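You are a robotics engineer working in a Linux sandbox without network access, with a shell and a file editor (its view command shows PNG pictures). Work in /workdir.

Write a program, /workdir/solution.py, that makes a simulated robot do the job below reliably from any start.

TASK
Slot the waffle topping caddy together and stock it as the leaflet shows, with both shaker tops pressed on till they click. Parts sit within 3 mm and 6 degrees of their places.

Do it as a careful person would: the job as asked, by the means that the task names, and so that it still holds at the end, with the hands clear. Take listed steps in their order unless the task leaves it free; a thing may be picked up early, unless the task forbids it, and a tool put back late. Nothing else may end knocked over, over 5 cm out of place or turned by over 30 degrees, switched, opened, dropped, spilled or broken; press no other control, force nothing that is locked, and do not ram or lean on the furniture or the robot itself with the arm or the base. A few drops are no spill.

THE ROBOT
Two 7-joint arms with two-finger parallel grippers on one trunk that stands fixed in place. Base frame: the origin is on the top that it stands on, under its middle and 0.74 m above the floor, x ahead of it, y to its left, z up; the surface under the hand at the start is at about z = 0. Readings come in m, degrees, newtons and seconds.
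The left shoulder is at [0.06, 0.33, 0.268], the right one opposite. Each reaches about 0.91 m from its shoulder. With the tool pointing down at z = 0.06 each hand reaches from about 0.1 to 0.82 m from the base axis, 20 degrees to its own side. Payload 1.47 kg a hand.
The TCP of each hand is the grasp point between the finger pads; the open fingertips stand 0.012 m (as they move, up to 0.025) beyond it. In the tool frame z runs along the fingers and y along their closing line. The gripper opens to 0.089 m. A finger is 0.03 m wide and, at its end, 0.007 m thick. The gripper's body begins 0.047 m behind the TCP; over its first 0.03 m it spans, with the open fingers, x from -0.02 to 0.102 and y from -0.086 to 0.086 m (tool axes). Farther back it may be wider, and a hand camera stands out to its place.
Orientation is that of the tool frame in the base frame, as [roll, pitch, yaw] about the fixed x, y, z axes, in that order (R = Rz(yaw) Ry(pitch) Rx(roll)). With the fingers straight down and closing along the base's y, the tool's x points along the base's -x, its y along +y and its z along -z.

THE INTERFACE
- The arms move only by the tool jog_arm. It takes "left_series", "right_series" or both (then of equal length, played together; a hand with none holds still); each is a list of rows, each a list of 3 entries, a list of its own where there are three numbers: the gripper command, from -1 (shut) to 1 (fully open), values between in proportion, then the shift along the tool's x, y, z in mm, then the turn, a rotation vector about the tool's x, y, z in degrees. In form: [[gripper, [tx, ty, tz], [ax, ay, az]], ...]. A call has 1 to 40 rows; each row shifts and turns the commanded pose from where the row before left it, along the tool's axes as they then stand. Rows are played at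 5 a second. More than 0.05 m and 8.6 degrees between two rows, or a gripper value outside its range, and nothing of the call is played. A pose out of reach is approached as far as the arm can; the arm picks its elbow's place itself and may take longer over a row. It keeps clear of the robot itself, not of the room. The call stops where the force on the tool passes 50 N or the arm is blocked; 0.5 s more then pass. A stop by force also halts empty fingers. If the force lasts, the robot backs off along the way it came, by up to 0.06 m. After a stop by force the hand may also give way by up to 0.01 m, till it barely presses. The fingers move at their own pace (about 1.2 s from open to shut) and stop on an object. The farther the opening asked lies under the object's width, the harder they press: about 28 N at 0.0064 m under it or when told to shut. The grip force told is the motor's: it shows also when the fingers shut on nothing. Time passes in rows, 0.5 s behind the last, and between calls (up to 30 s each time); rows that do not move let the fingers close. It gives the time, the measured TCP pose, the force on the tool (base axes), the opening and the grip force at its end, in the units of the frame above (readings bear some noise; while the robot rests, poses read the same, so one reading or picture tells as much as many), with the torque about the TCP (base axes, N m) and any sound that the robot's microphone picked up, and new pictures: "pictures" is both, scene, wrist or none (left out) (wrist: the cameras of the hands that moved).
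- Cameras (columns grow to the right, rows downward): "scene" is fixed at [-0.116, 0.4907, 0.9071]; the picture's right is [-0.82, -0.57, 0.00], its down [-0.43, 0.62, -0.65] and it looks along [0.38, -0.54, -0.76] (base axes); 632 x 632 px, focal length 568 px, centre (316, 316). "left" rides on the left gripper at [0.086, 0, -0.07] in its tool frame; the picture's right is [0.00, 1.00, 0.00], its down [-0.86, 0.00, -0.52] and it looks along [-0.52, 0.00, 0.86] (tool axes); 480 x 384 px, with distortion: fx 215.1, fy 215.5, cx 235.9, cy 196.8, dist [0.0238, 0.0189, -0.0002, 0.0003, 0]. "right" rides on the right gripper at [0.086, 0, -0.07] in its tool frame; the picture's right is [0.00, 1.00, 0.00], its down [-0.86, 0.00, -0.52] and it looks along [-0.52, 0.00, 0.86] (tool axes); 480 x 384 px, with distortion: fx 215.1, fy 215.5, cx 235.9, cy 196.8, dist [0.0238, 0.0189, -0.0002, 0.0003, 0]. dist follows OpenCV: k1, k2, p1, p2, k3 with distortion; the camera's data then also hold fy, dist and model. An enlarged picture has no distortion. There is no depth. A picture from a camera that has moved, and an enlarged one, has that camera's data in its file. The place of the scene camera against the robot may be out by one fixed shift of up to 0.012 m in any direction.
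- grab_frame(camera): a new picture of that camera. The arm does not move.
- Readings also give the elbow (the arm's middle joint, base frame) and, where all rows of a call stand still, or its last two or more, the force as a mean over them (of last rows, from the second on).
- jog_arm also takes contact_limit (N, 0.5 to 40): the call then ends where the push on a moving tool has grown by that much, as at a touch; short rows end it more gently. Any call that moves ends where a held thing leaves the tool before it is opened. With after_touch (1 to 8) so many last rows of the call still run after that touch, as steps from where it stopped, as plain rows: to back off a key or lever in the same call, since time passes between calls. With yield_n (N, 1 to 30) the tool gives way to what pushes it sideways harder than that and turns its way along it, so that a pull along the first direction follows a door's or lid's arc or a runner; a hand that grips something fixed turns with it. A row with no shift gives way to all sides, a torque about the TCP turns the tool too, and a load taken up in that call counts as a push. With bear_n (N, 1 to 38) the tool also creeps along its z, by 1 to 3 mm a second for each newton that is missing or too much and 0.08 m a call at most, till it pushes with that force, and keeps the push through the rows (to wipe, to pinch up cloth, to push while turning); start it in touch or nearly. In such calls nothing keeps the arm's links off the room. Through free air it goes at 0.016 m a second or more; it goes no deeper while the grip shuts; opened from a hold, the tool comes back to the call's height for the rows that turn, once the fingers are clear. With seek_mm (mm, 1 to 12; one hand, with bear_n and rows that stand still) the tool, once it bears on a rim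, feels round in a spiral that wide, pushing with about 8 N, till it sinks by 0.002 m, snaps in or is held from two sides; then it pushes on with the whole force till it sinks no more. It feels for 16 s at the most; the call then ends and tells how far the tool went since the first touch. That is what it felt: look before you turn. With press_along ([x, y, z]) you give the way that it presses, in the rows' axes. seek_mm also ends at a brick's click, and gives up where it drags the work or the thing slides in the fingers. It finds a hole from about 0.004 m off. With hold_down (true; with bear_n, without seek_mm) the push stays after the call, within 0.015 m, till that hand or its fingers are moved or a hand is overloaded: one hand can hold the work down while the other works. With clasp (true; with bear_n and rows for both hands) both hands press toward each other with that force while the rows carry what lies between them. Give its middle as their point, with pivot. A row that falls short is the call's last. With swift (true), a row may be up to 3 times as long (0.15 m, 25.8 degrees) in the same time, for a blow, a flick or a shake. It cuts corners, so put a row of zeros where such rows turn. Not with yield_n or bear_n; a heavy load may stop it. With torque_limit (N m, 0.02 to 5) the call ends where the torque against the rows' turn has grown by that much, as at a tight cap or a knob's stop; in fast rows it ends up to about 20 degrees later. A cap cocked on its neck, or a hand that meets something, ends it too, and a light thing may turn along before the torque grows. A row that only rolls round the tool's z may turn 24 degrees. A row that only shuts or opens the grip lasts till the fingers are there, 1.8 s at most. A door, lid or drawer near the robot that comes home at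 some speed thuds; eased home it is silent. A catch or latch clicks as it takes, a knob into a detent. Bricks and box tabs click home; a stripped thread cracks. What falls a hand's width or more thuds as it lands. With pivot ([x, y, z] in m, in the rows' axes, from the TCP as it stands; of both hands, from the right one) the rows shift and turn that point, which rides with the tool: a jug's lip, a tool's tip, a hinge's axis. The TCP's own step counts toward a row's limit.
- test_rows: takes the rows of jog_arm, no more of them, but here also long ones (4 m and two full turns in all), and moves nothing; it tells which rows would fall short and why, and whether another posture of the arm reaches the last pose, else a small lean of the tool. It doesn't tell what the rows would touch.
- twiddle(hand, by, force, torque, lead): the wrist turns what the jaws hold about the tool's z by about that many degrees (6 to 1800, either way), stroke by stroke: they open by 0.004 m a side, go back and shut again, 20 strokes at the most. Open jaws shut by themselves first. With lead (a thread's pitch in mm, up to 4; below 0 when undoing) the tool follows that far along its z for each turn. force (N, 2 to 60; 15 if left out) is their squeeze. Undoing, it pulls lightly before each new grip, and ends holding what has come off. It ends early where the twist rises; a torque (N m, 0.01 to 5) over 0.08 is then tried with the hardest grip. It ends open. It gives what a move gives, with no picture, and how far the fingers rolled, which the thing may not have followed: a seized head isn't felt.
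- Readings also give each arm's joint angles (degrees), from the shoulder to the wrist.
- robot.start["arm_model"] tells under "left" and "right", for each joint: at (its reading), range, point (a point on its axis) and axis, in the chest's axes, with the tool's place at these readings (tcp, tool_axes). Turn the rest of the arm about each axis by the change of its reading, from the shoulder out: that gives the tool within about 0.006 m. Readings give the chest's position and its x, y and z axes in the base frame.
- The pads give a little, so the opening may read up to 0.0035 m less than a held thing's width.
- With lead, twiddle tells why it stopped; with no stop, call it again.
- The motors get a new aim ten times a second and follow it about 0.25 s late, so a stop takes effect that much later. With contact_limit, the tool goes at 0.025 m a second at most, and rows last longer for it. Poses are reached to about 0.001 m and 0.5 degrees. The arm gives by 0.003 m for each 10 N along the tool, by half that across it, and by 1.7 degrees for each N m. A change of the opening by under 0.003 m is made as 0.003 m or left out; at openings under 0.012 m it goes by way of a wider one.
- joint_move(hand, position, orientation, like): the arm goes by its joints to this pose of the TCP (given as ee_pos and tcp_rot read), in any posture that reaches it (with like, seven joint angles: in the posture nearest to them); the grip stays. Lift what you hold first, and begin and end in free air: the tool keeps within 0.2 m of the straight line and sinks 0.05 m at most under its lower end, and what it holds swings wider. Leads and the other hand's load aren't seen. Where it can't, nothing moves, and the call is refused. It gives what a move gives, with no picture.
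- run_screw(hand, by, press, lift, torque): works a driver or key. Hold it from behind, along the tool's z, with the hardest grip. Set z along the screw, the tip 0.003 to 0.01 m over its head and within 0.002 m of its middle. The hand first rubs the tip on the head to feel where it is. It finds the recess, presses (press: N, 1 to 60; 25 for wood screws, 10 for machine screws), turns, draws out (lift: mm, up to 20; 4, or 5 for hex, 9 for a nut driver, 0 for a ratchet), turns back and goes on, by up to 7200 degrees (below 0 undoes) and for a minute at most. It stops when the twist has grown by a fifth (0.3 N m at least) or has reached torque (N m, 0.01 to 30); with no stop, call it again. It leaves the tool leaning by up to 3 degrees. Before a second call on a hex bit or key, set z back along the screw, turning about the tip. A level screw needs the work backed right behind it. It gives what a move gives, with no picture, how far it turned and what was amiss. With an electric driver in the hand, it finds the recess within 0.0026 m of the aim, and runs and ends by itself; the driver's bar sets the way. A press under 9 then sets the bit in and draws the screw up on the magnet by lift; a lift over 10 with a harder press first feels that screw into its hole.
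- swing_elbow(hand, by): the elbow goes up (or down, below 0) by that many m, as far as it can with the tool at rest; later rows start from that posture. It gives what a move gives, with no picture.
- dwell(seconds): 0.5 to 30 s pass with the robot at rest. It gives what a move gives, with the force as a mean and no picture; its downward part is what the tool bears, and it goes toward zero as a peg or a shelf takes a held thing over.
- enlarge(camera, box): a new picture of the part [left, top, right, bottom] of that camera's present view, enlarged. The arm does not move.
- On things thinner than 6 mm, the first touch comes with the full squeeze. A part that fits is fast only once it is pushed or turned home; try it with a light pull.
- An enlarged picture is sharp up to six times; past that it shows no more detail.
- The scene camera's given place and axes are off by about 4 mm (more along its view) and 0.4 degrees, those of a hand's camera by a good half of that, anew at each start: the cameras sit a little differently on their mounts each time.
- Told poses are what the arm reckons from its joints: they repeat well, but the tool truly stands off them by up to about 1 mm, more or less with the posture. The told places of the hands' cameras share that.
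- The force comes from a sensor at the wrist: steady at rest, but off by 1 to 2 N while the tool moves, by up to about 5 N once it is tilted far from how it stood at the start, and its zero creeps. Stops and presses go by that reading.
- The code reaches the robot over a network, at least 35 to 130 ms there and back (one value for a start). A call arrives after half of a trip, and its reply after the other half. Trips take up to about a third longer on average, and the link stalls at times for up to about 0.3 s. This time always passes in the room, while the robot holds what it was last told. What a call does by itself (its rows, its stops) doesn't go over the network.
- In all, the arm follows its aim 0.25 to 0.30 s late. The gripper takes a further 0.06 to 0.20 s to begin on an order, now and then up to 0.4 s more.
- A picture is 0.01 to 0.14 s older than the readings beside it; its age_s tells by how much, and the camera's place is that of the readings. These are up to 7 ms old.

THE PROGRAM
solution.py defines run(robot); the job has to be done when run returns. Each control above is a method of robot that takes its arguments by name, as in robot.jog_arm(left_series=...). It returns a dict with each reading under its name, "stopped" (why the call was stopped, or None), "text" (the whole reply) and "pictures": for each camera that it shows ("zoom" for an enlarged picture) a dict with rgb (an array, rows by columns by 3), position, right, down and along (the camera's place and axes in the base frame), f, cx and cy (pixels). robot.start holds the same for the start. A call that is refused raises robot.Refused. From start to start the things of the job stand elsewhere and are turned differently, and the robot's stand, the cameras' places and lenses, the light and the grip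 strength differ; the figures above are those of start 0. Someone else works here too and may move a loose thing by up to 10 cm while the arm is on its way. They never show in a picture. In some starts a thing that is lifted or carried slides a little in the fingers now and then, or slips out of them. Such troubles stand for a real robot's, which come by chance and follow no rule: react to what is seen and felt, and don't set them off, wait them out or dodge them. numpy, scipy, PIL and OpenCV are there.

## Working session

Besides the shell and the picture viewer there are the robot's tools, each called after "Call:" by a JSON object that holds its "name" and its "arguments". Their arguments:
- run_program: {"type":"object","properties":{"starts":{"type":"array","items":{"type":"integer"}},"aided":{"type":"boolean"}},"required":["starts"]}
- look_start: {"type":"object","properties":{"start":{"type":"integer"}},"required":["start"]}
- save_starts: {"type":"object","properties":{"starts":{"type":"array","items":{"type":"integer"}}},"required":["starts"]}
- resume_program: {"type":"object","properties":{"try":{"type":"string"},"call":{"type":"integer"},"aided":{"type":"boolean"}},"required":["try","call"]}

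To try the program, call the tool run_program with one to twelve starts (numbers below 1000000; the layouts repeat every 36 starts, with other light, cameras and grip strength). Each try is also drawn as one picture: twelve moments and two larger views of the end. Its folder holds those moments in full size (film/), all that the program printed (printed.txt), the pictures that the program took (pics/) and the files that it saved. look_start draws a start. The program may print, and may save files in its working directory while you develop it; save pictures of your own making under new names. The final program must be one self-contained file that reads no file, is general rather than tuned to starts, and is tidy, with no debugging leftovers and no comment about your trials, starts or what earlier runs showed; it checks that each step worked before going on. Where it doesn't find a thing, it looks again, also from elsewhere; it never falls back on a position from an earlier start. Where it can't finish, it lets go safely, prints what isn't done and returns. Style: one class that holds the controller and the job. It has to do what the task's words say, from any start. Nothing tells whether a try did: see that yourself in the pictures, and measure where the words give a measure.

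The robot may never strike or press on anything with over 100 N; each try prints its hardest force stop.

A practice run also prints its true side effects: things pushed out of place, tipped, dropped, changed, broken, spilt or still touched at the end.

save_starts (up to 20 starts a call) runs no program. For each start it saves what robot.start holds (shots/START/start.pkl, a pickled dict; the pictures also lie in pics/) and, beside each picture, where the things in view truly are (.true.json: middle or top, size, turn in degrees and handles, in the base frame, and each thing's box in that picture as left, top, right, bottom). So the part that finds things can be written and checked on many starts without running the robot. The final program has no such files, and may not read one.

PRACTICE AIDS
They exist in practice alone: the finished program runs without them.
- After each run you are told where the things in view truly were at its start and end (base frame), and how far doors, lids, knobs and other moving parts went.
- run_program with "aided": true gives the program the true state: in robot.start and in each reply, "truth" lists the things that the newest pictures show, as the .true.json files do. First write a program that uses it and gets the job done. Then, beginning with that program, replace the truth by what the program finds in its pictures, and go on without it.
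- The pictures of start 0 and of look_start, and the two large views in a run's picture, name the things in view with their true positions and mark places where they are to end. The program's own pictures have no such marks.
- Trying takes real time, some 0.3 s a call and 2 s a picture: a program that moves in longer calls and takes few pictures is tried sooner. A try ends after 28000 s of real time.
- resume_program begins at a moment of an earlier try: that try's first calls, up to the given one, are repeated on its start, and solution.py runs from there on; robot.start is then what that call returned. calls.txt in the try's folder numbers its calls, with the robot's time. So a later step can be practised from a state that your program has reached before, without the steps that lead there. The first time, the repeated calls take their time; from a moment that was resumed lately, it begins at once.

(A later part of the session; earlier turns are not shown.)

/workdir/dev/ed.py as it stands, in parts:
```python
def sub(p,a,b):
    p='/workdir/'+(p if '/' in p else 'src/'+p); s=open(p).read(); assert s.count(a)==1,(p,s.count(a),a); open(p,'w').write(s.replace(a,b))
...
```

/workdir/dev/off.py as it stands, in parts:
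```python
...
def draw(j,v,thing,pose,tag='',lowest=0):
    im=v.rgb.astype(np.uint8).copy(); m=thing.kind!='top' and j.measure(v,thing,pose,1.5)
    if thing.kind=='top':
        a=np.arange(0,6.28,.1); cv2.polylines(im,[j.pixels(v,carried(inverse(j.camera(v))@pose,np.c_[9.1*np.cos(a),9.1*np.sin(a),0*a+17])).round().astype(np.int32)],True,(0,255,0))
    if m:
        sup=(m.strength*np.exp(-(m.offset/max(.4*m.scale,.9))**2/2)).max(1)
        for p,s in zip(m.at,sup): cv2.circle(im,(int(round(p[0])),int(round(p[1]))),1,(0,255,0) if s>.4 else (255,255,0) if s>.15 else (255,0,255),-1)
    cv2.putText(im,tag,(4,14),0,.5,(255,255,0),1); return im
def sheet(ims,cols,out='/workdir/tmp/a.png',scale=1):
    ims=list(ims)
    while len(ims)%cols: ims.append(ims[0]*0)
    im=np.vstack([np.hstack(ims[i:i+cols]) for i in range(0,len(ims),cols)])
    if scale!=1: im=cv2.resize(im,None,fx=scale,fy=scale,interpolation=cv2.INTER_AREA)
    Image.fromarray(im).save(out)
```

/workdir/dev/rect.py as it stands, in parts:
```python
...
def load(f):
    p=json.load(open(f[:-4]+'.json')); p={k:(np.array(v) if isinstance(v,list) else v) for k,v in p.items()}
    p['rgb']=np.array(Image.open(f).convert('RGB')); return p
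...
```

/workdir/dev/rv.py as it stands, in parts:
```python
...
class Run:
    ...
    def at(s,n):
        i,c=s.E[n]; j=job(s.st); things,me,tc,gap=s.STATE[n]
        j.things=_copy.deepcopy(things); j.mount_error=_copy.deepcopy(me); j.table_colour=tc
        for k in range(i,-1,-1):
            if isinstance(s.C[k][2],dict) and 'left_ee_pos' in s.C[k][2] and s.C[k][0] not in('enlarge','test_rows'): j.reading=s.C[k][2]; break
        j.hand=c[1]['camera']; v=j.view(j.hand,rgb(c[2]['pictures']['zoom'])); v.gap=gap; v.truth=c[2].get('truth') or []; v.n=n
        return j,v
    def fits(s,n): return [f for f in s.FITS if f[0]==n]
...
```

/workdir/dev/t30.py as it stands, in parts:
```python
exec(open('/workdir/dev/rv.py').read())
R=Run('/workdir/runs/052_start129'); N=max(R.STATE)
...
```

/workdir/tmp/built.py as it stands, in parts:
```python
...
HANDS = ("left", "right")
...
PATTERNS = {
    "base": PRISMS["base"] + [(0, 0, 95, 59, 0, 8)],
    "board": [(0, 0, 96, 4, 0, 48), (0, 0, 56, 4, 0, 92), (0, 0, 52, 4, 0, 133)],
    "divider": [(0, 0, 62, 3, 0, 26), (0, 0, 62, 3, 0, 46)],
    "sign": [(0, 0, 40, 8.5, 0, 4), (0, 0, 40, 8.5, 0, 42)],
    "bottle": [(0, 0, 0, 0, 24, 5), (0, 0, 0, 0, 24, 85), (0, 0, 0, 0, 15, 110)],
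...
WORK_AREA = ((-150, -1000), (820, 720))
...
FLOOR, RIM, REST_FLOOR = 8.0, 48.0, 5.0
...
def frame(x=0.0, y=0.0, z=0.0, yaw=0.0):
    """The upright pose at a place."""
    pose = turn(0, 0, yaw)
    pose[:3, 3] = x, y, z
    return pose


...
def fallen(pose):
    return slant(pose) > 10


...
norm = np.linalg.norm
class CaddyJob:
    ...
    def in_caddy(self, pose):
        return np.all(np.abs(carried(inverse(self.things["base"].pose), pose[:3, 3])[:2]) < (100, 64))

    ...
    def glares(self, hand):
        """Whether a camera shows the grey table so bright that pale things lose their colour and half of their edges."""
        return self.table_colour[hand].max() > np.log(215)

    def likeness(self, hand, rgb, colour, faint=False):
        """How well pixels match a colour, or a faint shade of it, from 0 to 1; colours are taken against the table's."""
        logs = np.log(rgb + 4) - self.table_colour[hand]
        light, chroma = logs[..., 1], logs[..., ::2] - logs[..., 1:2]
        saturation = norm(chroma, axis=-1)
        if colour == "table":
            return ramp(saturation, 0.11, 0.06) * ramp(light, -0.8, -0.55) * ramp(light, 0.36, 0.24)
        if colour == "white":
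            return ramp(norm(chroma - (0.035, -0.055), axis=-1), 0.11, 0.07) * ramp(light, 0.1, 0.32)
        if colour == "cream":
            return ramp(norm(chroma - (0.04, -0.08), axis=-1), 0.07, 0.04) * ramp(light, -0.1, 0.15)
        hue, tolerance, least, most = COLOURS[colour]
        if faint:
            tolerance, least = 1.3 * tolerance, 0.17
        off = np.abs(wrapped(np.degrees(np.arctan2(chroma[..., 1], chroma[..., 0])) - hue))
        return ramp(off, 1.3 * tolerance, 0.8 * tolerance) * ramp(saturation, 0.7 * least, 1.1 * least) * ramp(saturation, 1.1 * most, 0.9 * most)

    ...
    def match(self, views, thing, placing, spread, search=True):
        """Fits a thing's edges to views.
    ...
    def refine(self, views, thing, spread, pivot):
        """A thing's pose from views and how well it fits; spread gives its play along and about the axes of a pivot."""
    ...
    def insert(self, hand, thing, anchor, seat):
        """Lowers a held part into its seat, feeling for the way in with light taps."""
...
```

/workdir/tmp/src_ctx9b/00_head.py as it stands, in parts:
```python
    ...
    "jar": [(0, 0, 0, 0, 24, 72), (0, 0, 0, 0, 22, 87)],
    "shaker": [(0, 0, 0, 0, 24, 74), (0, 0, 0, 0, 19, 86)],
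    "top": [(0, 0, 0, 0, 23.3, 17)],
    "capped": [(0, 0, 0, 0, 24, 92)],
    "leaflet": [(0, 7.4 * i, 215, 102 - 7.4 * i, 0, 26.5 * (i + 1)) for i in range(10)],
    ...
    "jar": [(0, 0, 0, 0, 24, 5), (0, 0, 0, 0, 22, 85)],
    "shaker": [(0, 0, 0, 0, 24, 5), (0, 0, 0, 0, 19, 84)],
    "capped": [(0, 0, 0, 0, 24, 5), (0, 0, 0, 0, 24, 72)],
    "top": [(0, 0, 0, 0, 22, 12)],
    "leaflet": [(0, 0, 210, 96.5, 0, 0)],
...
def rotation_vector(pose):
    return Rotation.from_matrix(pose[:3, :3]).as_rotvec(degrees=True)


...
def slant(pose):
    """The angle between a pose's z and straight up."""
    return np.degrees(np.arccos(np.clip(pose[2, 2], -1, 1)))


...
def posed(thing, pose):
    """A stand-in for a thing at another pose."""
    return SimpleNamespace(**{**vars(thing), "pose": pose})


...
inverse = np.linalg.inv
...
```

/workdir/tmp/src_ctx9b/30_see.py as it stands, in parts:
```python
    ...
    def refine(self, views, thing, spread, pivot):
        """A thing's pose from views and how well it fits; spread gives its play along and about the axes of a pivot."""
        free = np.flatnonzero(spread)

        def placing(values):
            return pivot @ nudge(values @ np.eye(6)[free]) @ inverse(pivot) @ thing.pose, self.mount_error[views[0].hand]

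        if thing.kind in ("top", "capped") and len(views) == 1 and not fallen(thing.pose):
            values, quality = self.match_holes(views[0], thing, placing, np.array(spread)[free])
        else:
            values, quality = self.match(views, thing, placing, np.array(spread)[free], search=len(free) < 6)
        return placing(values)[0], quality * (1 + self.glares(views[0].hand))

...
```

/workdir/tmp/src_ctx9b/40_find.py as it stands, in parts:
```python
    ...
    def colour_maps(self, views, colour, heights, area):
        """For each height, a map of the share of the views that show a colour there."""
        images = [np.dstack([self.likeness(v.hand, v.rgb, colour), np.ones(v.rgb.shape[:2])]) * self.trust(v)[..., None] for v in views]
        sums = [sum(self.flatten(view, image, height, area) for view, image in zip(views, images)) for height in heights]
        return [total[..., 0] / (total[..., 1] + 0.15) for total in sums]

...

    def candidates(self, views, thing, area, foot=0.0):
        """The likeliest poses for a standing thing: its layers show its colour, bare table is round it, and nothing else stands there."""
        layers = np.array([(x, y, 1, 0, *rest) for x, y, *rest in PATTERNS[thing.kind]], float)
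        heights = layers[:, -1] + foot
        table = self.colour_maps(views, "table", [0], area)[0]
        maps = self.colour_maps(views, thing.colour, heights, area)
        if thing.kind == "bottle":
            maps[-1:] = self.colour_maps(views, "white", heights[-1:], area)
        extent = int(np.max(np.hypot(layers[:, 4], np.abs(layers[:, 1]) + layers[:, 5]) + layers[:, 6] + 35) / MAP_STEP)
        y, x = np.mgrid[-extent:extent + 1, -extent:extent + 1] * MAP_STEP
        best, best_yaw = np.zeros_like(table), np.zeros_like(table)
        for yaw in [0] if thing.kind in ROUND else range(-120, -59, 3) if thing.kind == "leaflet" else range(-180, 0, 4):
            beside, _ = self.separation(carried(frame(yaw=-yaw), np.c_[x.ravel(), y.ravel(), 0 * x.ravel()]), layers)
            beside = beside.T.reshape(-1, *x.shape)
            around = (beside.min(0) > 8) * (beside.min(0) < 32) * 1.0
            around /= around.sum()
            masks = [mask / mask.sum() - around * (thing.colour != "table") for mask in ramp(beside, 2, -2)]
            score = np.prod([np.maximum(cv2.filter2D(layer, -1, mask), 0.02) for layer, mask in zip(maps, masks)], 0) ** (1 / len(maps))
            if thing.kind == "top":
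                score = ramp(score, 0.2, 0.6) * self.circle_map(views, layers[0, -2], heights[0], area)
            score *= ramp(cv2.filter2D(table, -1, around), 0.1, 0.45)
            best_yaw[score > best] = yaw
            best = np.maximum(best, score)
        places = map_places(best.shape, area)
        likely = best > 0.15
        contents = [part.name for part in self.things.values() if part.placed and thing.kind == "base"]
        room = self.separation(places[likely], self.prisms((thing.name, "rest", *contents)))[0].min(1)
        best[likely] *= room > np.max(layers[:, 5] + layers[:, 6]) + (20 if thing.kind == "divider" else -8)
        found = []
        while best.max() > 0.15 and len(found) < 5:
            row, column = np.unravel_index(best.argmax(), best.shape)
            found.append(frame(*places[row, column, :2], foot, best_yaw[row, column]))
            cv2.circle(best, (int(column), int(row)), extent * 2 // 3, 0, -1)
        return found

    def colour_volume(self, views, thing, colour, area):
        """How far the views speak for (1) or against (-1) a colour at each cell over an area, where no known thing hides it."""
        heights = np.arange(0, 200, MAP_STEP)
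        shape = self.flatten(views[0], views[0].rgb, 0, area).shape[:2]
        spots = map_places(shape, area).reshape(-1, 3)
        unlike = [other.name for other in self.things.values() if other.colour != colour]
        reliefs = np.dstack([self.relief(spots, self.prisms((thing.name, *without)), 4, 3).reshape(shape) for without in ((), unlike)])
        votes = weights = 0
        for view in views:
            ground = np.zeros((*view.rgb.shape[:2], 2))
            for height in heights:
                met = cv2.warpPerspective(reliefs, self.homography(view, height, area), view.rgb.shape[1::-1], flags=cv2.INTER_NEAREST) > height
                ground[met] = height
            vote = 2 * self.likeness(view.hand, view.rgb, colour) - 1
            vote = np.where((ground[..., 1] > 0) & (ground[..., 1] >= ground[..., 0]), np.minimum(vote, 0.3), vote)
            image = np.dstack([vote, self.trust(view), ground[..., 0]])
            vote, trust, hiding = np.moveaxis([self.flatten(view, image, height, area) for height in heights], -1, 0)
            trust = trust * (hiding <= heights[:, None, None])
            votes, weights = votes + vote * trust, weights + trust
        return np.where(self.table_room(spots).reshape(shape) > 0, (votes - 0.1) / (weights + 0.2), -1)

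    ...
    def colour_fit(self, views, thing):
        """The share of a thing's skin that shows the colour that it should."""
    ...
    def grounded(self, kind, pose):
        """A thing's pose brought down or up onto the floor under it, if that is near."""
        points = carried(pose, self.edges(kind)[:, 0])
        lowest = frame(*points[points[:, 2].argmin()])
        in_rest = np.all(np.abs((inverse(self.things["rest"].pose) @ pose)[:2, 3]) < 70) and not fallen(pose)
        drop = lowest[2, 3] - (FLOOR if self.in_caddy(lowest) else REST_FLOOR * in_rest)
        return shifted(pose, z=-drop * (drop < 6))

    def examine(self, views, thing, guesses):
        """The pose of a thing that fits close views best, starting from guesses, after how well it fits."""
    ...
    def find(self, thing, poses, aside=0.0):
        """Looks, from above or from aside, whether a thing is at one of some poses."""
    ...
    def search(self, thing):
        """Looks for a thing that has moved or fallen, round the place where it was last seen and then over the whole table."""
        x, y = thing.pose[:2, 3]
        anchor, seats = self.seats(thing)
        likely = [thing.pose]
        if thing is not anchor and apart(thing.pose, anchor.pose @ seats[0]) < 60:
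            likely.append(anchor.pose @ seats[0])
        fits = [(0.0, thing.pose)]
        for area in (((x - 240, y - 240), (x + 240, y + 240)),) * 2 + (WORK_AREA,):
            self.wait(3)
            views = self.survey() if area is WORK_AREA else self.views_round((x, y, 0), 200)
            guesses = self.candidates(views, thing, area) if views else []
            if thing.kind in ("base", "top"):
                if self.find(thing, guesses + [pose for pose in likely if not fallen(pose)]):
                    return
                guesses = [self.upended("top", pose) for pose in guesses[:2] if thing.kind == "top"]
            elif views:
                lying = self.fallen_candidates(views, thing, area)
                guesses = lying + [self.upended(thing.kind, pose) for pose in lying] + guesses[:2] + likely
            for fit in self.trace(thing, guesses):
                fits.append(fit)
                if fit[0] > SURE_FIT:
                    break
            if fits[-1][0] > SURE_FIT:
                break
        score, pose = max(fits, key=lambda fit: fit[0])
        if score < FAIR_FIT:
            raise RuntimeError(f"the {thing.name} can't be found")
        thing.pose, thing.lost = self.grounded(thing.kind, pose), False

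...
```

View /workdir/tmp/a.png

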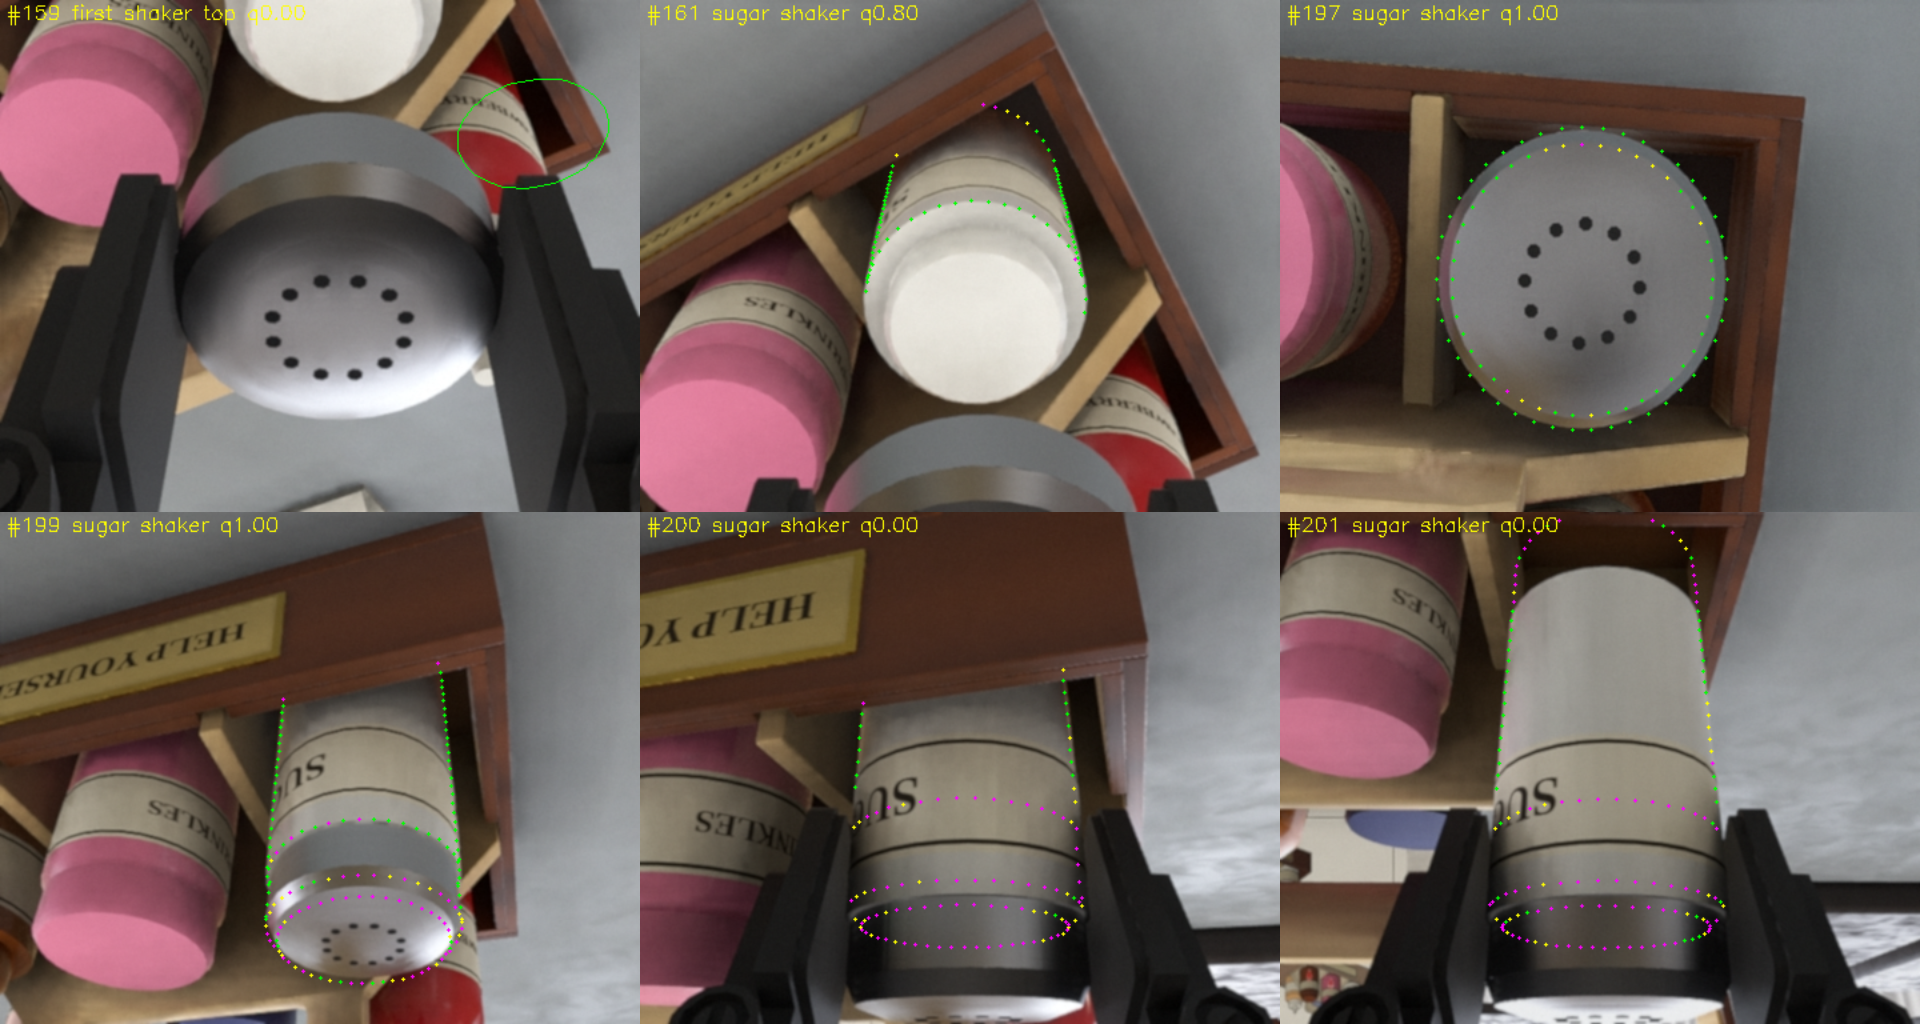

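```bash
cd /workdir; grep -h "EXAMINE sugar" runs/0[345]*/log.txt | grep -v "^1[1-9][0-9][0-9] .* 0\.0" | cut -c1-140 | head -40; echo; grep "EXAMINE" runs/052_start137/log.txt | head -12 | cut -c1-140
cat > /tmp/taps.py <<'E'
import glob,re,collections
C=collections.defaultdict(list); D=[]
for f in sorted(glob.glob('/workdir/runs/0[345]*/log.txt')):
    if int(f.split('/')[3][:3])<36: continue
    name=None;n=[]
    for l in open(f):
        m=re.match(r'\d+ CHOOSE (.*?) [(N]',l)
        if m: name=m.group(1)
        m=re.match(r'\d+   lower (8.5|12) 3 STOP after ([\d.]+)',l)
        if m: n.append(float(m.group(2)))
        m=re.match(r'\d+   MISS (.*?) \[',l)
        if m:
            C[m.group(1).replace('first ','').replace('second ','')].append(len(n))
            if 'top' in m.group(1) and n: D.append((f.split('/')[3][-3:],n))
            n=[]
for k,v in C.items(): print(k,sorted(collections.Counter(v).items()))
print(D)
E
python /tmp/taps.py
```

```text
811 EXAMINE sugar shaker [205, 206, 207, 208, 209] 9 0.37 slant 90 [279.0, -296.0, 24.0] err [-2.4, -0.7, -0.1] TILT 90
467 EXAMINE sugar shaker [107, 108, 109, 110, 111] 9 0.24 slant 90 [277.0, -295.0, 26.0] err [-0.4, -3.0, -1.9] TILT 90
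505 EXAMINE sugar shaker [117, 118, 119, 120, 121] 9 0.28 slant 90 [274.0, -295.0, 24.0] err [-3.9, -1.4, 0.5] TILT 90
847 EXAMINE sugar shaker [199, 200, 201, 202, 203] 9 0.38 slant 90 [459.0, 55.0, 27.0] err [0.9, -1.7, -3.4] TILT 90
939 EXAMINE sugar shaker [213, 214, 215, 216, 217] 6 0.10 slant 6 [661.0, 352.0, 88.0] err [20.4, 29.1, -61.2] TILT 90
952 EXAMINE sugar shaker [218, 219, 220, 221, 222] 1 0.00 slant 7 [507.0, 99.0, 28.0] err [101.3, 307.1, 0.4] TILT 90
978 EXAMINE sugar shaker [228, 229, 230, 231, 232] 6 0.10 slant 16 [663.0, 348.0, 92.0] err [23.0, 32.1, -64.5] TILT 90
989 EXAMINE sugar shaker [233, 234, 235, 236, 237] 1 0.01 slant 7 [510.0, 99.0, 48.0] err [104.1, 305.1, -19.8] TILT 90
1040 EXAMINE sugar shaker [250, 251, 252, 253, 254] 7 0.47 slant 90 [662.0, 383.0, 22.0] err [-2.0, -0.6, 2.0] TILT 90
983 EXAMINE sugar shaker [252, 253, 254, 255, 256] 9 0.35 slant 90 [284.0, -294.0, 23.0] err [-2.5, -1.0, 0.6] TILT 90
467 EXAMINE sugar shaker [130, 131, 132, 133, 134] 9 0.51 slant 90 [465.0, 50.0, 26.0] err [-0.5, 0.2, -2.2] TILT 90
644 EXAMINE sugar shaker [117, 118, 119, 120] 8 0.60 slant 180 [135.0, -106.0, 33.0] err [0.6, -0.3, 10.5]
724 EXAMINE sugar shaker [129, 130, 131, 132, 133] 8 0.52 slant 90 [266.0, -160.0, 23.0] err [-0.2, 0.6, 1.0] TILT 90
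731 EXAMINE sugar shaker [137, 138, 139, 140, 141] 5 0.41 slant 0 [412.0, -167.0, 45.0] err [0.3, -0.6, -2.0]
1288 EXAMINE sugar shaker [236, 237, 238, 239, 240] 7 0.45 slant 0 [78.0, -165.0, 44.0] err [0.0, 1.2, -0.6]
1360 EXAMINE sugar shaker [249, 250, 251, 252, 253] 6 0.29 slant 90 [209.0, 24.0, 25.0] err [7.1, -2.0, -0.8] TILT 90
717 EXAMINE sugar shaker [135, 136, 137, 138, 139] 8 0.28 slant 90 [120.0, 84.0, 22.0] err [0.8, 0.1, 1.6] TILT 90
705 EXAMINE sugar shaker [130, 131, 132, 133, 134] 8 0.48 slant 90 [193.0, -102.0, 24.0] err [0.7, 0.2, -0.1] TILT 90
770 EXAMINE sugar shaker [135, 136, 137, 138] 8 0.52 slant 90 [99.0, 66.0, 24.0] err [-0.2, 0.6, 0.4] TILT 90
853 EXAMINE sugar shaker [156, 157, 158, 159, 160] 3 0.49 slant 0 [135.0, -432.0, 43.0] err [-1.0, -0.4, 0.0]
973 EXAMINE sugar shaker [175, 176, 177, 178, 179] 6 0.48 slant 0 [395.0, -179.0, 43.0] err [0.0, 0.0, -0.4]
2017 EXAMINE sugar shaker [483, 484, 485, 486, 487] 4 0.00 slant 7 [-39.0, 574.0, 111.0] err [413.0, -418.1, -63.0]
2029 EXAMINE sugar shaker [488, 489, 490, 491, 492] 2 0.00 slant 143 [16.0, 494.0, 141.0] err [206.5, -443.1, -100.1]
2042 EXAMINE sugar shaker [493, 494, 495, 496, 497] 1 0.00 slant 0 [262.0, 68.0, 6.0] err [0.9, -1.4, 39.7]
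2080 EXAMINE sugar shaker [503, 504, 505, 506, 507] 6 0.07 slant 176 [322.0, -135.0, 125.0] err [61.2, 6.9, -76.9]
2095 EXAMINE sugar shaker [508, 509, 510, 511, 512] 1 0.00 slant 0 [262.0, 68.0, 6.0] err [0.4, 1.4, 39.7]
2124 EXAMINE sugar shaker [518, 519, 520, 521, 522] 6 0.02 slant 13 [129.0, 280.0, 132.0] err [-230.7, 94.5, -86.2]
2138 EXAMINE sugar shaker [523, 524, 525, 526, 527] 1 0.00 slant 0 [262.0, 68.0, 6.0] err [0.8, -1.1, 39.7]
2195 EXAMINE sugar shaker [540, 541, 542, 543, 544] 4 0.00 slant 0 [-36.0, 569.0, 111.0] err [403.4, -419.9, -61.1]
2208 EXAMINE sugar shaker [545, 546, 547, 548, 549] 2 0.01 slant 90 [25.0, 479.0, 178.0] err [129.7, -457.7, -133.6]
2218 EXAMINE sugar shaker [550, 551, 552, 553, 554] 1 0.00 slant 0 [262.0, 68.0, 6.0] err [0.9, -1.4, 39.7]
2258 EXAMINE sugar shaker [560, 561, 562, 563, 564] 6 0.06 slant 180 [327.0, -130.0, 130.0] err [67.1, 2.6, -81.5]
2272 EXAMINE sugar shaker [565, 566, 567, 568, 569] 1 0.00 slant 0 [262.0, 68.0, 6.0] err [0.4, 1.4, 39.7]
2303 EXAMINE sugar shaker [575, 576, 577, 578, 579] 6 0.02 slant 0 [135.0, 280.0, 133.0] err [-229.5, 87.1, -86.2]
2317 EXAMINE sugar shaker [580, 581, 582, 583, 584] 1 0.00 slant 0 [262.0, 68.0, 6.0] err [1.0, -1.2, 39.7]
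2328 EXAMINE sugar shaker [585, 586, 587, 588, 589] 1 0.00 slant 0 [262.0, 68.0, 6.0] err [0.9, -1.1, 39.7]
2388 EXAMINE sugar shaker [602, 603, 604, 605, 606] 4 0.00 slant 180 [-37.0, 572.0, 107.0] err [404.6, -422.6, -66.1]
2398 EXAMINE sugar shaker [607, 608, 609, 610, 611] 2 0.01 slant 90 [25.0, 475.0, 173.0] err [133.3, -448.6, -129.2]
2408 EXAMINE sugar shaker [612, 613, 614, 615, 616] 1 0.00 slant 0 [262.0, 68.0, 6.0] err [0.8, -1.3, 39.7]
2446 EXAMINE sugar shaker [622, 623, 624, 625, 626] 6 0.07 slant 0 [324.0, -137.0, 132.0] err [62.8, 10.6, -78.0]

1177 EXAMINE sugar shaker [208, 209, 210, 211, 212] 6 0.03 slant 13 [129.0, 285.0, 132.0] err [-235.5, 93.0, -85.8]
1190 EXAMINE sugar shaker [213, 214, 215, 216, 217] 1 0.00 slant 0 [262.0, 68.0, 6.0] err [0.9, -1.3, 39.7]
1200 EXAMINE sugar shaker [218, 219, 220, 221, 222] 1 0.00 slant 0 [262.0, 68.0, 6.0] err [0.8, -1.2, 39.7]
1237 EXAMINE sugar shaker [228, 229, 230, 231, 232] 6 0.06 slant 0 [330.0, -130.0, 144.0] err [70.2, 3.3, -89.6]
1252 EXAMINE sugar shaker [233, 234, 235, 236, 237] 1 0.00 slant 0 [262.0, 68.0, 6.0] err [0.5, 1.4, 39.7]
1314 EXAMINE sugar shaker [250, 251, 252, 253, 254] 6 0.00 slant 0 [-37.0, 568.0, 110.0] err [402.1, -420.2, -64.6]
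1326 EXAMINE sugar shaker [255, 256, 257, 258, 259] 1 0.00 slant 0 [262.0, 68.0, 6.0] err [0.9, -1.0, 39.7]
1365 EXAMINE sugar shaker [265, 266, 267, 268, 269] 6 0.06 slant 180 [325.0, -128.0, 133.0] err [65.2, 0.6, -85.1]
1379 EXAMINE sugar shaker [270, 271, 272, 273, 274] 1 0.00 slant 0 [262.0, 68.0, 6.0] err [0.3, 1.5, 39.7]
1408 EXAMINE sugar shaker [280, 281, 282, 283, 284] 6 0.03 slant 14 [130.0, 282.0, 133.0] err [-233.6, 92.6, -87.0]
1422 EXAMINE sugar shaker [285, 286, 287, 288, 289] 1 0.00 slant 0 [262.0, 68.0, 6.0] err [0.9, -1.2, 39.7]
1432 EXAMINE sugar shaker [290, 291, 292, 293, 294] 1 0.00 slant 0 [262.0, 68.0, 6.0] err [1.0, -1.4, 39.7]
divider [(0, 87), (1, 13), (2, 1), (3, 9)]
board [(0, 54), (1, 1)]
blueberry jar [(0, 58)]
strawberry bottle [(0, 57)]
caramel bottle [(0, 55)]
sprinkles jar [(0, 54)]
sugar shaker [(0, 54)]
cinnamon shaker [(0, 53)]
shaker top [(0, 89), (1, 10), (2, 2), (8, 1)]
sign [(0, 51)]
[('102', [5.9]), ('t95', [6.3, 7.4]), ('110', [7.2]), ('113', [7.1]), ('115', [7.3, 8.2]), ('115', [6.9]), ('117', [6.5]), ('124', [6.6]), ('127', [7.1]), ('107', [5.7]), ('131', [7.1]), ('135', [6.7]), ('137', [6.6, 6.5, 6.0, 5.7, 7.2, 4.6, 6.4, 6.3])]
```

```bash
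cd /workdir; cp -r src tmp/src_ctx10a; cat > dev/t31.py <<'E'
exec(open('/workdir/dev/rv.py').read())
from multiprocessing import Pool
import inspect,textwrap
S=open('/workdir/src/40_find.py').read(); a=S.index('    def candidates'); b=S.index('    def colour_volume')
code=textwrap.dedent(S[a:b]).replace("found.append(frame(*places[row, column, :2], foot, best_yaw[row, column]))","found.append((best.max(),places[row, column, :2]))").replace('0.15','0.08')
exec(code)
VAR={'old':[(0,0,0,0,24,5),(0,0,0,0,19,84)],'top':[(0,0,0,0,19,84)],'two':[(0,0,0,0,24,74),(0,0,0,0,19,86)],'mid':[(0,0,0,0,24,50),(0,0,0,0,19,84)]}
def one(d):
    try: R=Run(d)
    except Exception as e: return None
    N=max(R.STATE); full=[n for n in range(min(N+1,16)) if R.E[n][1][1]['box']==[0,0,480,384]]
    n0=next((f[0] for f in R.FITS if f[1]=='sugar shaker'),N)
    j,_=R.at(n0); V=[R.at(n)[1] for n in full]
    if any(j.glares(h) for h in HANDS): V=[v for v in V if not j.glares(v.hand)]
    T=[np.array(t['centre'][:2])*1000 for v in V for t in v.truth if NAMES.get(t['name'])=='shaker']
    c=j.things['cinnamon shaker'].pose[:2,3]; t=max(T,key=lambda t:norm(t-c))
    out=d[-12:]; res=[]
    for k,p in VAR.items():
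        PATTERNS['shaker']=p
        F=candidates(j,V,j.things['sugar shaker'],WORK_AREA)
        tr=[(s,norm(p-t)) for s,p in F if norm(p-t)<20]; fa=[s for s,p in F if norm(p-t)>=20]
        res.append((tr[0][0] if tr else 0,tr[0][1] if tr else 99,max(fa+[0])))
    return out,np.array(res)
D=[d for d in sorted(glob.glob('/workdir/runs/0[345]*')) if int(d.split('/')[-1][:3])>=36]
D=list({d.split('start')[1]:d for d in D}.values())
with Pool(4) as P: O=[o for o in P.map(one,D) if o]
A=np.array([o[1] for o in O]); print(len(O))
for i,k in enumerate(VAR): print(k,'true',np.percentile(A[:,i,0],[0,2,5,10,25,50,100]),'err',np.percentile(A[:,i,1],[50,90,100]),'false',np.percentile(A[:,i,2],[50,75,90,100]),'beaten',(A[:,i,2]>A[:,i,0]).sum())
E
nproc; time python dev/t31.py
```

```text
2
55
old true [0.12 0.25 0.33 0.37 0.43 0.5  0.8 ] err [ 4.12  8.52 13.04] false [0.23 0.25 0.26 0.4 ] beaten 2
top true [0.44 0.59 0.6  0.64 0.72 0.82 0.91] err [3.16 5.43 7.81] false [0.31 0.33 0.38 0.54] beaten 0
two true [0.44 0.59 0.59 0.6  0.68 0.78 0.87] err [3.16 5.43 8.6 ] false [0.3  0.31 0.38 0.51] beaten 0
mid true [0.39 0.41 0.53 0.57 0.63 0.72 0.86] err [3.61 6.13 9.06] false [0.26 0.27 0.31 0.42] beaten 0
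real	1m7.395s
user	1m44.328s
sys	0m26.710s
```

```bash
cd /workdir; sed -e "s/f\[1\]=='sugar shaker'/f[1]=='cinnamon shaker'/; s/j.things\['sugar shaker'\],WORK/j.things['cinnamon shaker'],WORK/; s/c=j.things\['cinnamon shaker'\].pose\[:2,3\]; t=max/c=R.at(min(N,n0+3))[0].things['cinnamon shaker'].pose[:2,3]; t=min/" dev/t31.py > /tmp/t31b.py; time python /tmp/t31b.py
```

```text
55
old true [0.52 0.52 0.54 0.57 0.59 0.62 0.79] err [3.16 5.23 8.06] false [0.28 0.31 0.33 0.38] beaten 0
top true [0.72 0.75 0.76 0.78 0.81 0.85 0.93] err [2.83 5.02 7.07] false [0.24 0.28 0.33 0.43] beaten 0
two true [0.7  0.72 0.73 0.74 0.77 0.82 0.9 ] err [2.24 4.38 7.62] false [0.27 0.28 0.3  0.36] beaten 0
mid true [0.47 0.49 0.51 0.53 0.6  0.68 0.79] err [3.61 6.23 7.81] false [0.29 0.31 0.33 0.38] beaten 0
real	1m2.081s
user	1m37.777s
sys	0m22.055s
```

```bash
cd /workdir; python - <<'E'
import sys; sys.path.insert(0,'dev')
from ed import *
sub('src/00_head.py','''    "shaker": [(0, 0, 0, 0, 24, 5), (0, 0, 0, 0, 19, 84)],
    "capped": [(0, 0, 0, 0, 24, 5), (0, 0, 0, 0, 24, 72)],
''','''    "shaker": [(0, 0, 0, 0, 24, 74), (0, 0, 0, 0, 19, 86)],
    "capped": [(0, 0, 0, 0, 22, 87)],
''')
sub('src/40_find.py','''        heights = layers[:, -1] + foot
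        table = self.colour_maps(views, "table", [0], area)[0]
        maps = self.colour_maps(views, thing.colour, heights, area)
''','''        heights, colour = layers[:, -1] + foot, "table" if thing.kind == "capped" else thing.colour
        table = self.colour_maps(views, "table", [0], area)[0]
        maps = self.colour_maps(views, colour, heights, area)
''')
sub('src/40_find.py','''around * (thing.colour != "table")''','''around * (colour != "table")''')
sub('src/40_find.py','''            if thing.kind == "top":
                score = ramp''','''            if colour == "table":
                score = ramp''')
E
cat dev/ed.py
cat > dev/t32.py <<'E'
exec(open('/workdir/dev/rv.py').read())
R=Run('/workdir/runs/052_start137')
j,_=R.at(207); th=j.things['sugar shaker']; x,y=th.pose[:2,3]; area=((x-240,y-240),(x+240,y+240))
V=[R.at(n)[1] for n in range(203,208)]
G=j.candidates(V,th,area); print([g[:3,3] for g in G])
V=[R.at(n)[1] for n in range(213,218)]
s,p=j.examine(V,th,G[:1]); print(s,p[:3,3],slant(p),j.colour_fit(V,posed(th,p)))
ims=[draw(j,v,th,p) for v in V[:3]]
for r,ns in (('052_start137',(200,201)),):
  R=Run('/workdir/runs/'+r)
  for n in ns:
    j,v=R.at(n); _,name,p0,spread,about,p,q=R.fits(n)[0]; th=posed(j.things[name],p0)
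    p,q=j.refine([v,v],th,spread,about); d=inverse(p0)@p; print(n,q,d[:3,3],rotation_vector(d)); ims.append(draw(j,v,th,p))
sheet(ims,3)
E
python dev/t32.py; grep "cinnamon" runs/052_start135/log.txt | tail -22 | cut -c1-150
```

```text
def sub(p,a,b):
    p='/workdir/'+(p if '/' in p else 'src/'+p); s=open(p).read(); assert s.count(a)==1,(p,s.count(a),a); open(p,'w').write(s.replace(a,b))
def between(p,a,b,new):
    p='/workdir/'+(p if '/' in p else 'src/'+p); s=open(p).read(); i=s.index(a); k=s.index(b,i+1) if b else len(s); open(p,'w').write(s[:i]+new+s[k:])
[array([262.36,  68.27,   0.  ]), array([318.36, 268.27,   0.  ]), array([234.36, 180.27,   0.  ]), array([162.36, -47.73,   0.  ]), array([278.36, 288.27,   0.  ])]
0.06359742004932163 [259.53  67.79  -1.63] 1.342679417154955 0.14546235589524253
200 0.8375956709063074 [ 1.08 -0.27  2.66] [-0.    1.21 -0.  ]
201 0.8027878404864479 [ 0.31 -0.03  3.05] [-0.    2.27 -0.  ]
663  #128 r see cinnamon shaker q0.44 d [-4.0, 0.1, 10.2] [0.0, 3.9, 0.0] err [-1.0, 0.1, 5.4]
678   MISS cinnamon shaker [-1.1, -0.2, -0.0] [-0.2, 0.2, -0.2]
682  #131 r see cinnamon shaker q0.52 d [-1.6, -0.2, 0.0] [0.0, 0.0, -0.0] err [0.1, 0.3, 0.0]
682 DONE cinnamon shaker
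795  #154 r see cinnamon shaker q0.62 d [-1.8, 0.0, 0.0] [0.0, 0.0, -0.0] err [-0.2, 0.5, 0.0]
826  #158 r see cinnamon shaker q1.00 d [-2.4, -1.0, 0.0] [0.0, 0.0, -0.0] err [-0.6, -0.2, 0.0]
829  #160 r see cinnamon shaker q1.00 d [-2.2, -0.9, -0.0] [0.0, 0.0, -0.0] err [-0.2, -0.3, -0.1]
PRINT Trying again, as the cinnamon shaker isn't in its place.
829 TROUBLE RuntimeError: the cinnamon shaker isn't in its place
850 CHOOSE cinnamon shaker ('left', 14.2, 0, 'grasp', 0, [252.0, 97.0]) [254.0, 98.0]
850  #161 l see cinnamon shaker q1.00 d [-0.6, 0.2, -0.0] [0.0, 0.0, -0.0] err [-0.8, -0.6, 0.0]
852  #162 l see cinnamon shaker q1.00 d [0.0, 0.0, -0.0] [0.0, 0.0, -0.0] err [-0.8, -0.6, 0.0]
859  #163 l see cinnamon shaker q1.00 d [-1.1, 0.7, -0.2] [-0.0, 0.2, -0.0] err [-2.0, -0.6, 0.2]
859  #163 l see cinnamon shaker q1.00 d [-1.1, 0.7, -0.2] [-0.0, 0.2, 0.0] err [-2.0, -0.6, 0.2]
859  #163 l see cinnamon shaker q0.00 d [12.6, -30.7, -1.7] [-0.0, 6.6, -0.0] err [16.5, 30.9, 18.0]
862  #164 l see cinnamon shaker q1.00 d [-0.5, 0.5, 0.4] [-0.0, 0.0, -0.0] err [-1.3, -0.2, -0.2]
862  #164 l see cinnamon shaker q1.00 d [-0.5, 0.5, 0.4] [0.0, 0.0, -0.0] err [-1.3, -0.2, -0.2]
862  #164 l see cinnamon shaker q0.00 d [32.2, -15.7, 1.3] [-0.0, -0.4, 0.0] err [31.0, 16.0, 14.9]
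876   MISS cinnamon shaker [0.0, -0.2, 0.9] [-0.3, -0.4, -0.2]
880  #167 l see cinnamon shaker q1.00 d [-1.0, 0.2, 0.0] [0.0, 0.0, -0.0] err [-0.5, 0.1, -0.0]
880 DONE cinnamon shaker
END [{'name': 'cross divider', 'centre': [0.275, 0.196, 0.031], 'size': [0.124, 0.006, 0.046], 'yaw': -175.0, 'tilt': 0, 'foot_top_z': [0.008, 0.054]}
```

View /workdir/tmp/a.png

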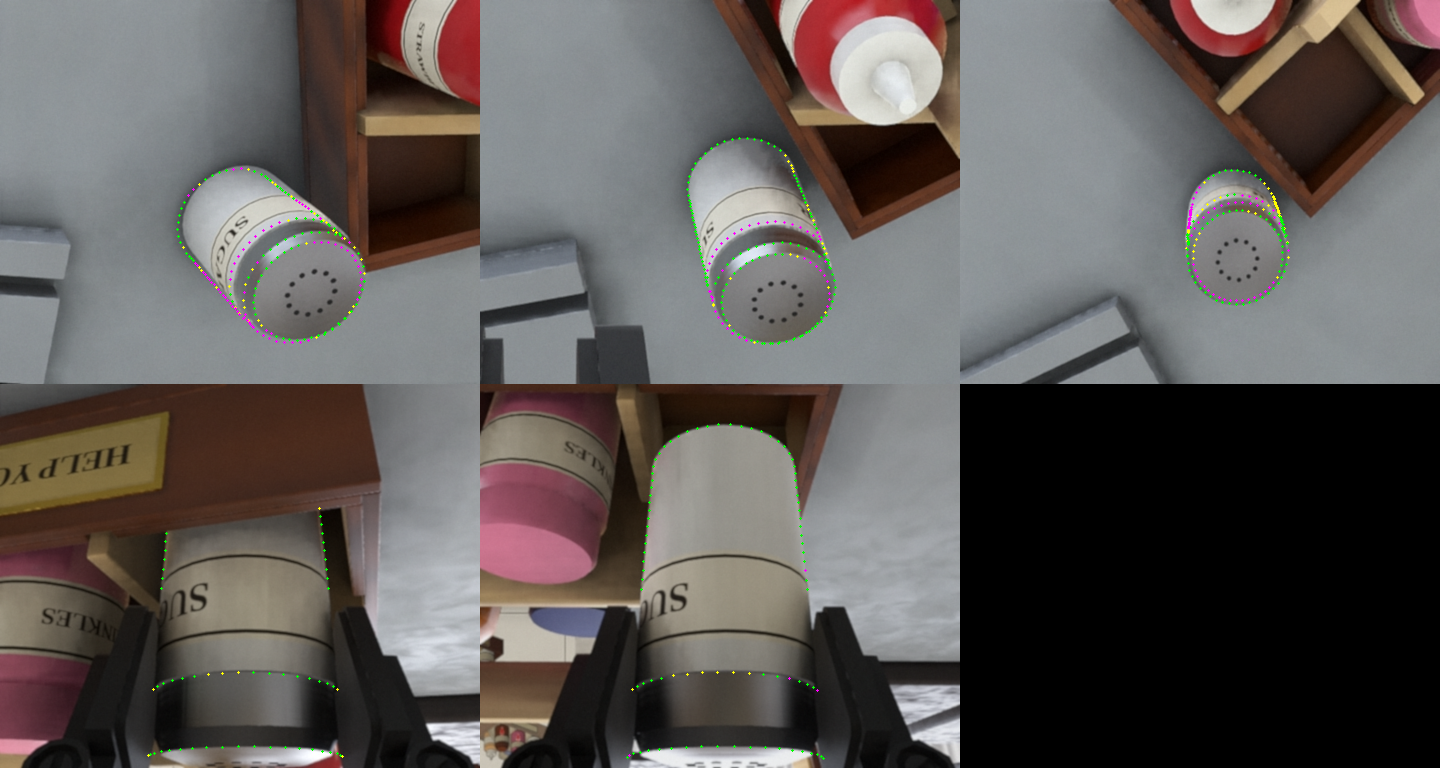

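```bash
cd /workdir; python - <<'E'
import sys; sys.path.insert(0,'dev')
from ed import *
sub('src/30_see.py','''        if thing.kind in ("top", "capped") and len(views) == 1 and not fallen(thing.pose):
''','''        by_holes = thing.kind == "top" or thing.kind == "capped" and not self.load[views[0].hand]
        if by_holes and len(views) == 1 and not fallen(thing.pose):
''')
sub('src/40_find.py','''(FLOOR if self.in_caddy(lowest) else''','''(FLOOR if self.in_caddy(lowest) and kind != "base" else''')
sub('src/40_find.py','''        likely = [thing.pose]
''','''        likely = [self.grounded(thing.kind, thing.pose)]
''')
sub('src/40_find.py','''            guesses = self.candidates(views, thing, area) if views else []
            if thing.kind in ("base", "top"):
                if self.find(thing, guesses + [pose for pose in likely if not fallen(pose)]):
                    return
                guesses''','''            guesses = [self.grounded(thing.kind, pose) for pose in self.candidates(views, thing, area)] if views else []
            if thing.kind in ("base", "top", "capped") and self.find(thing, guesses + [pose for pose in likely if not fallen(pose)]):
                return
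            if thing.kind in ("base", "top"):
                guesses''')
E
python dev/build.py x_rec.py x_aid.py x5.py
```

```text
1924 lines
```

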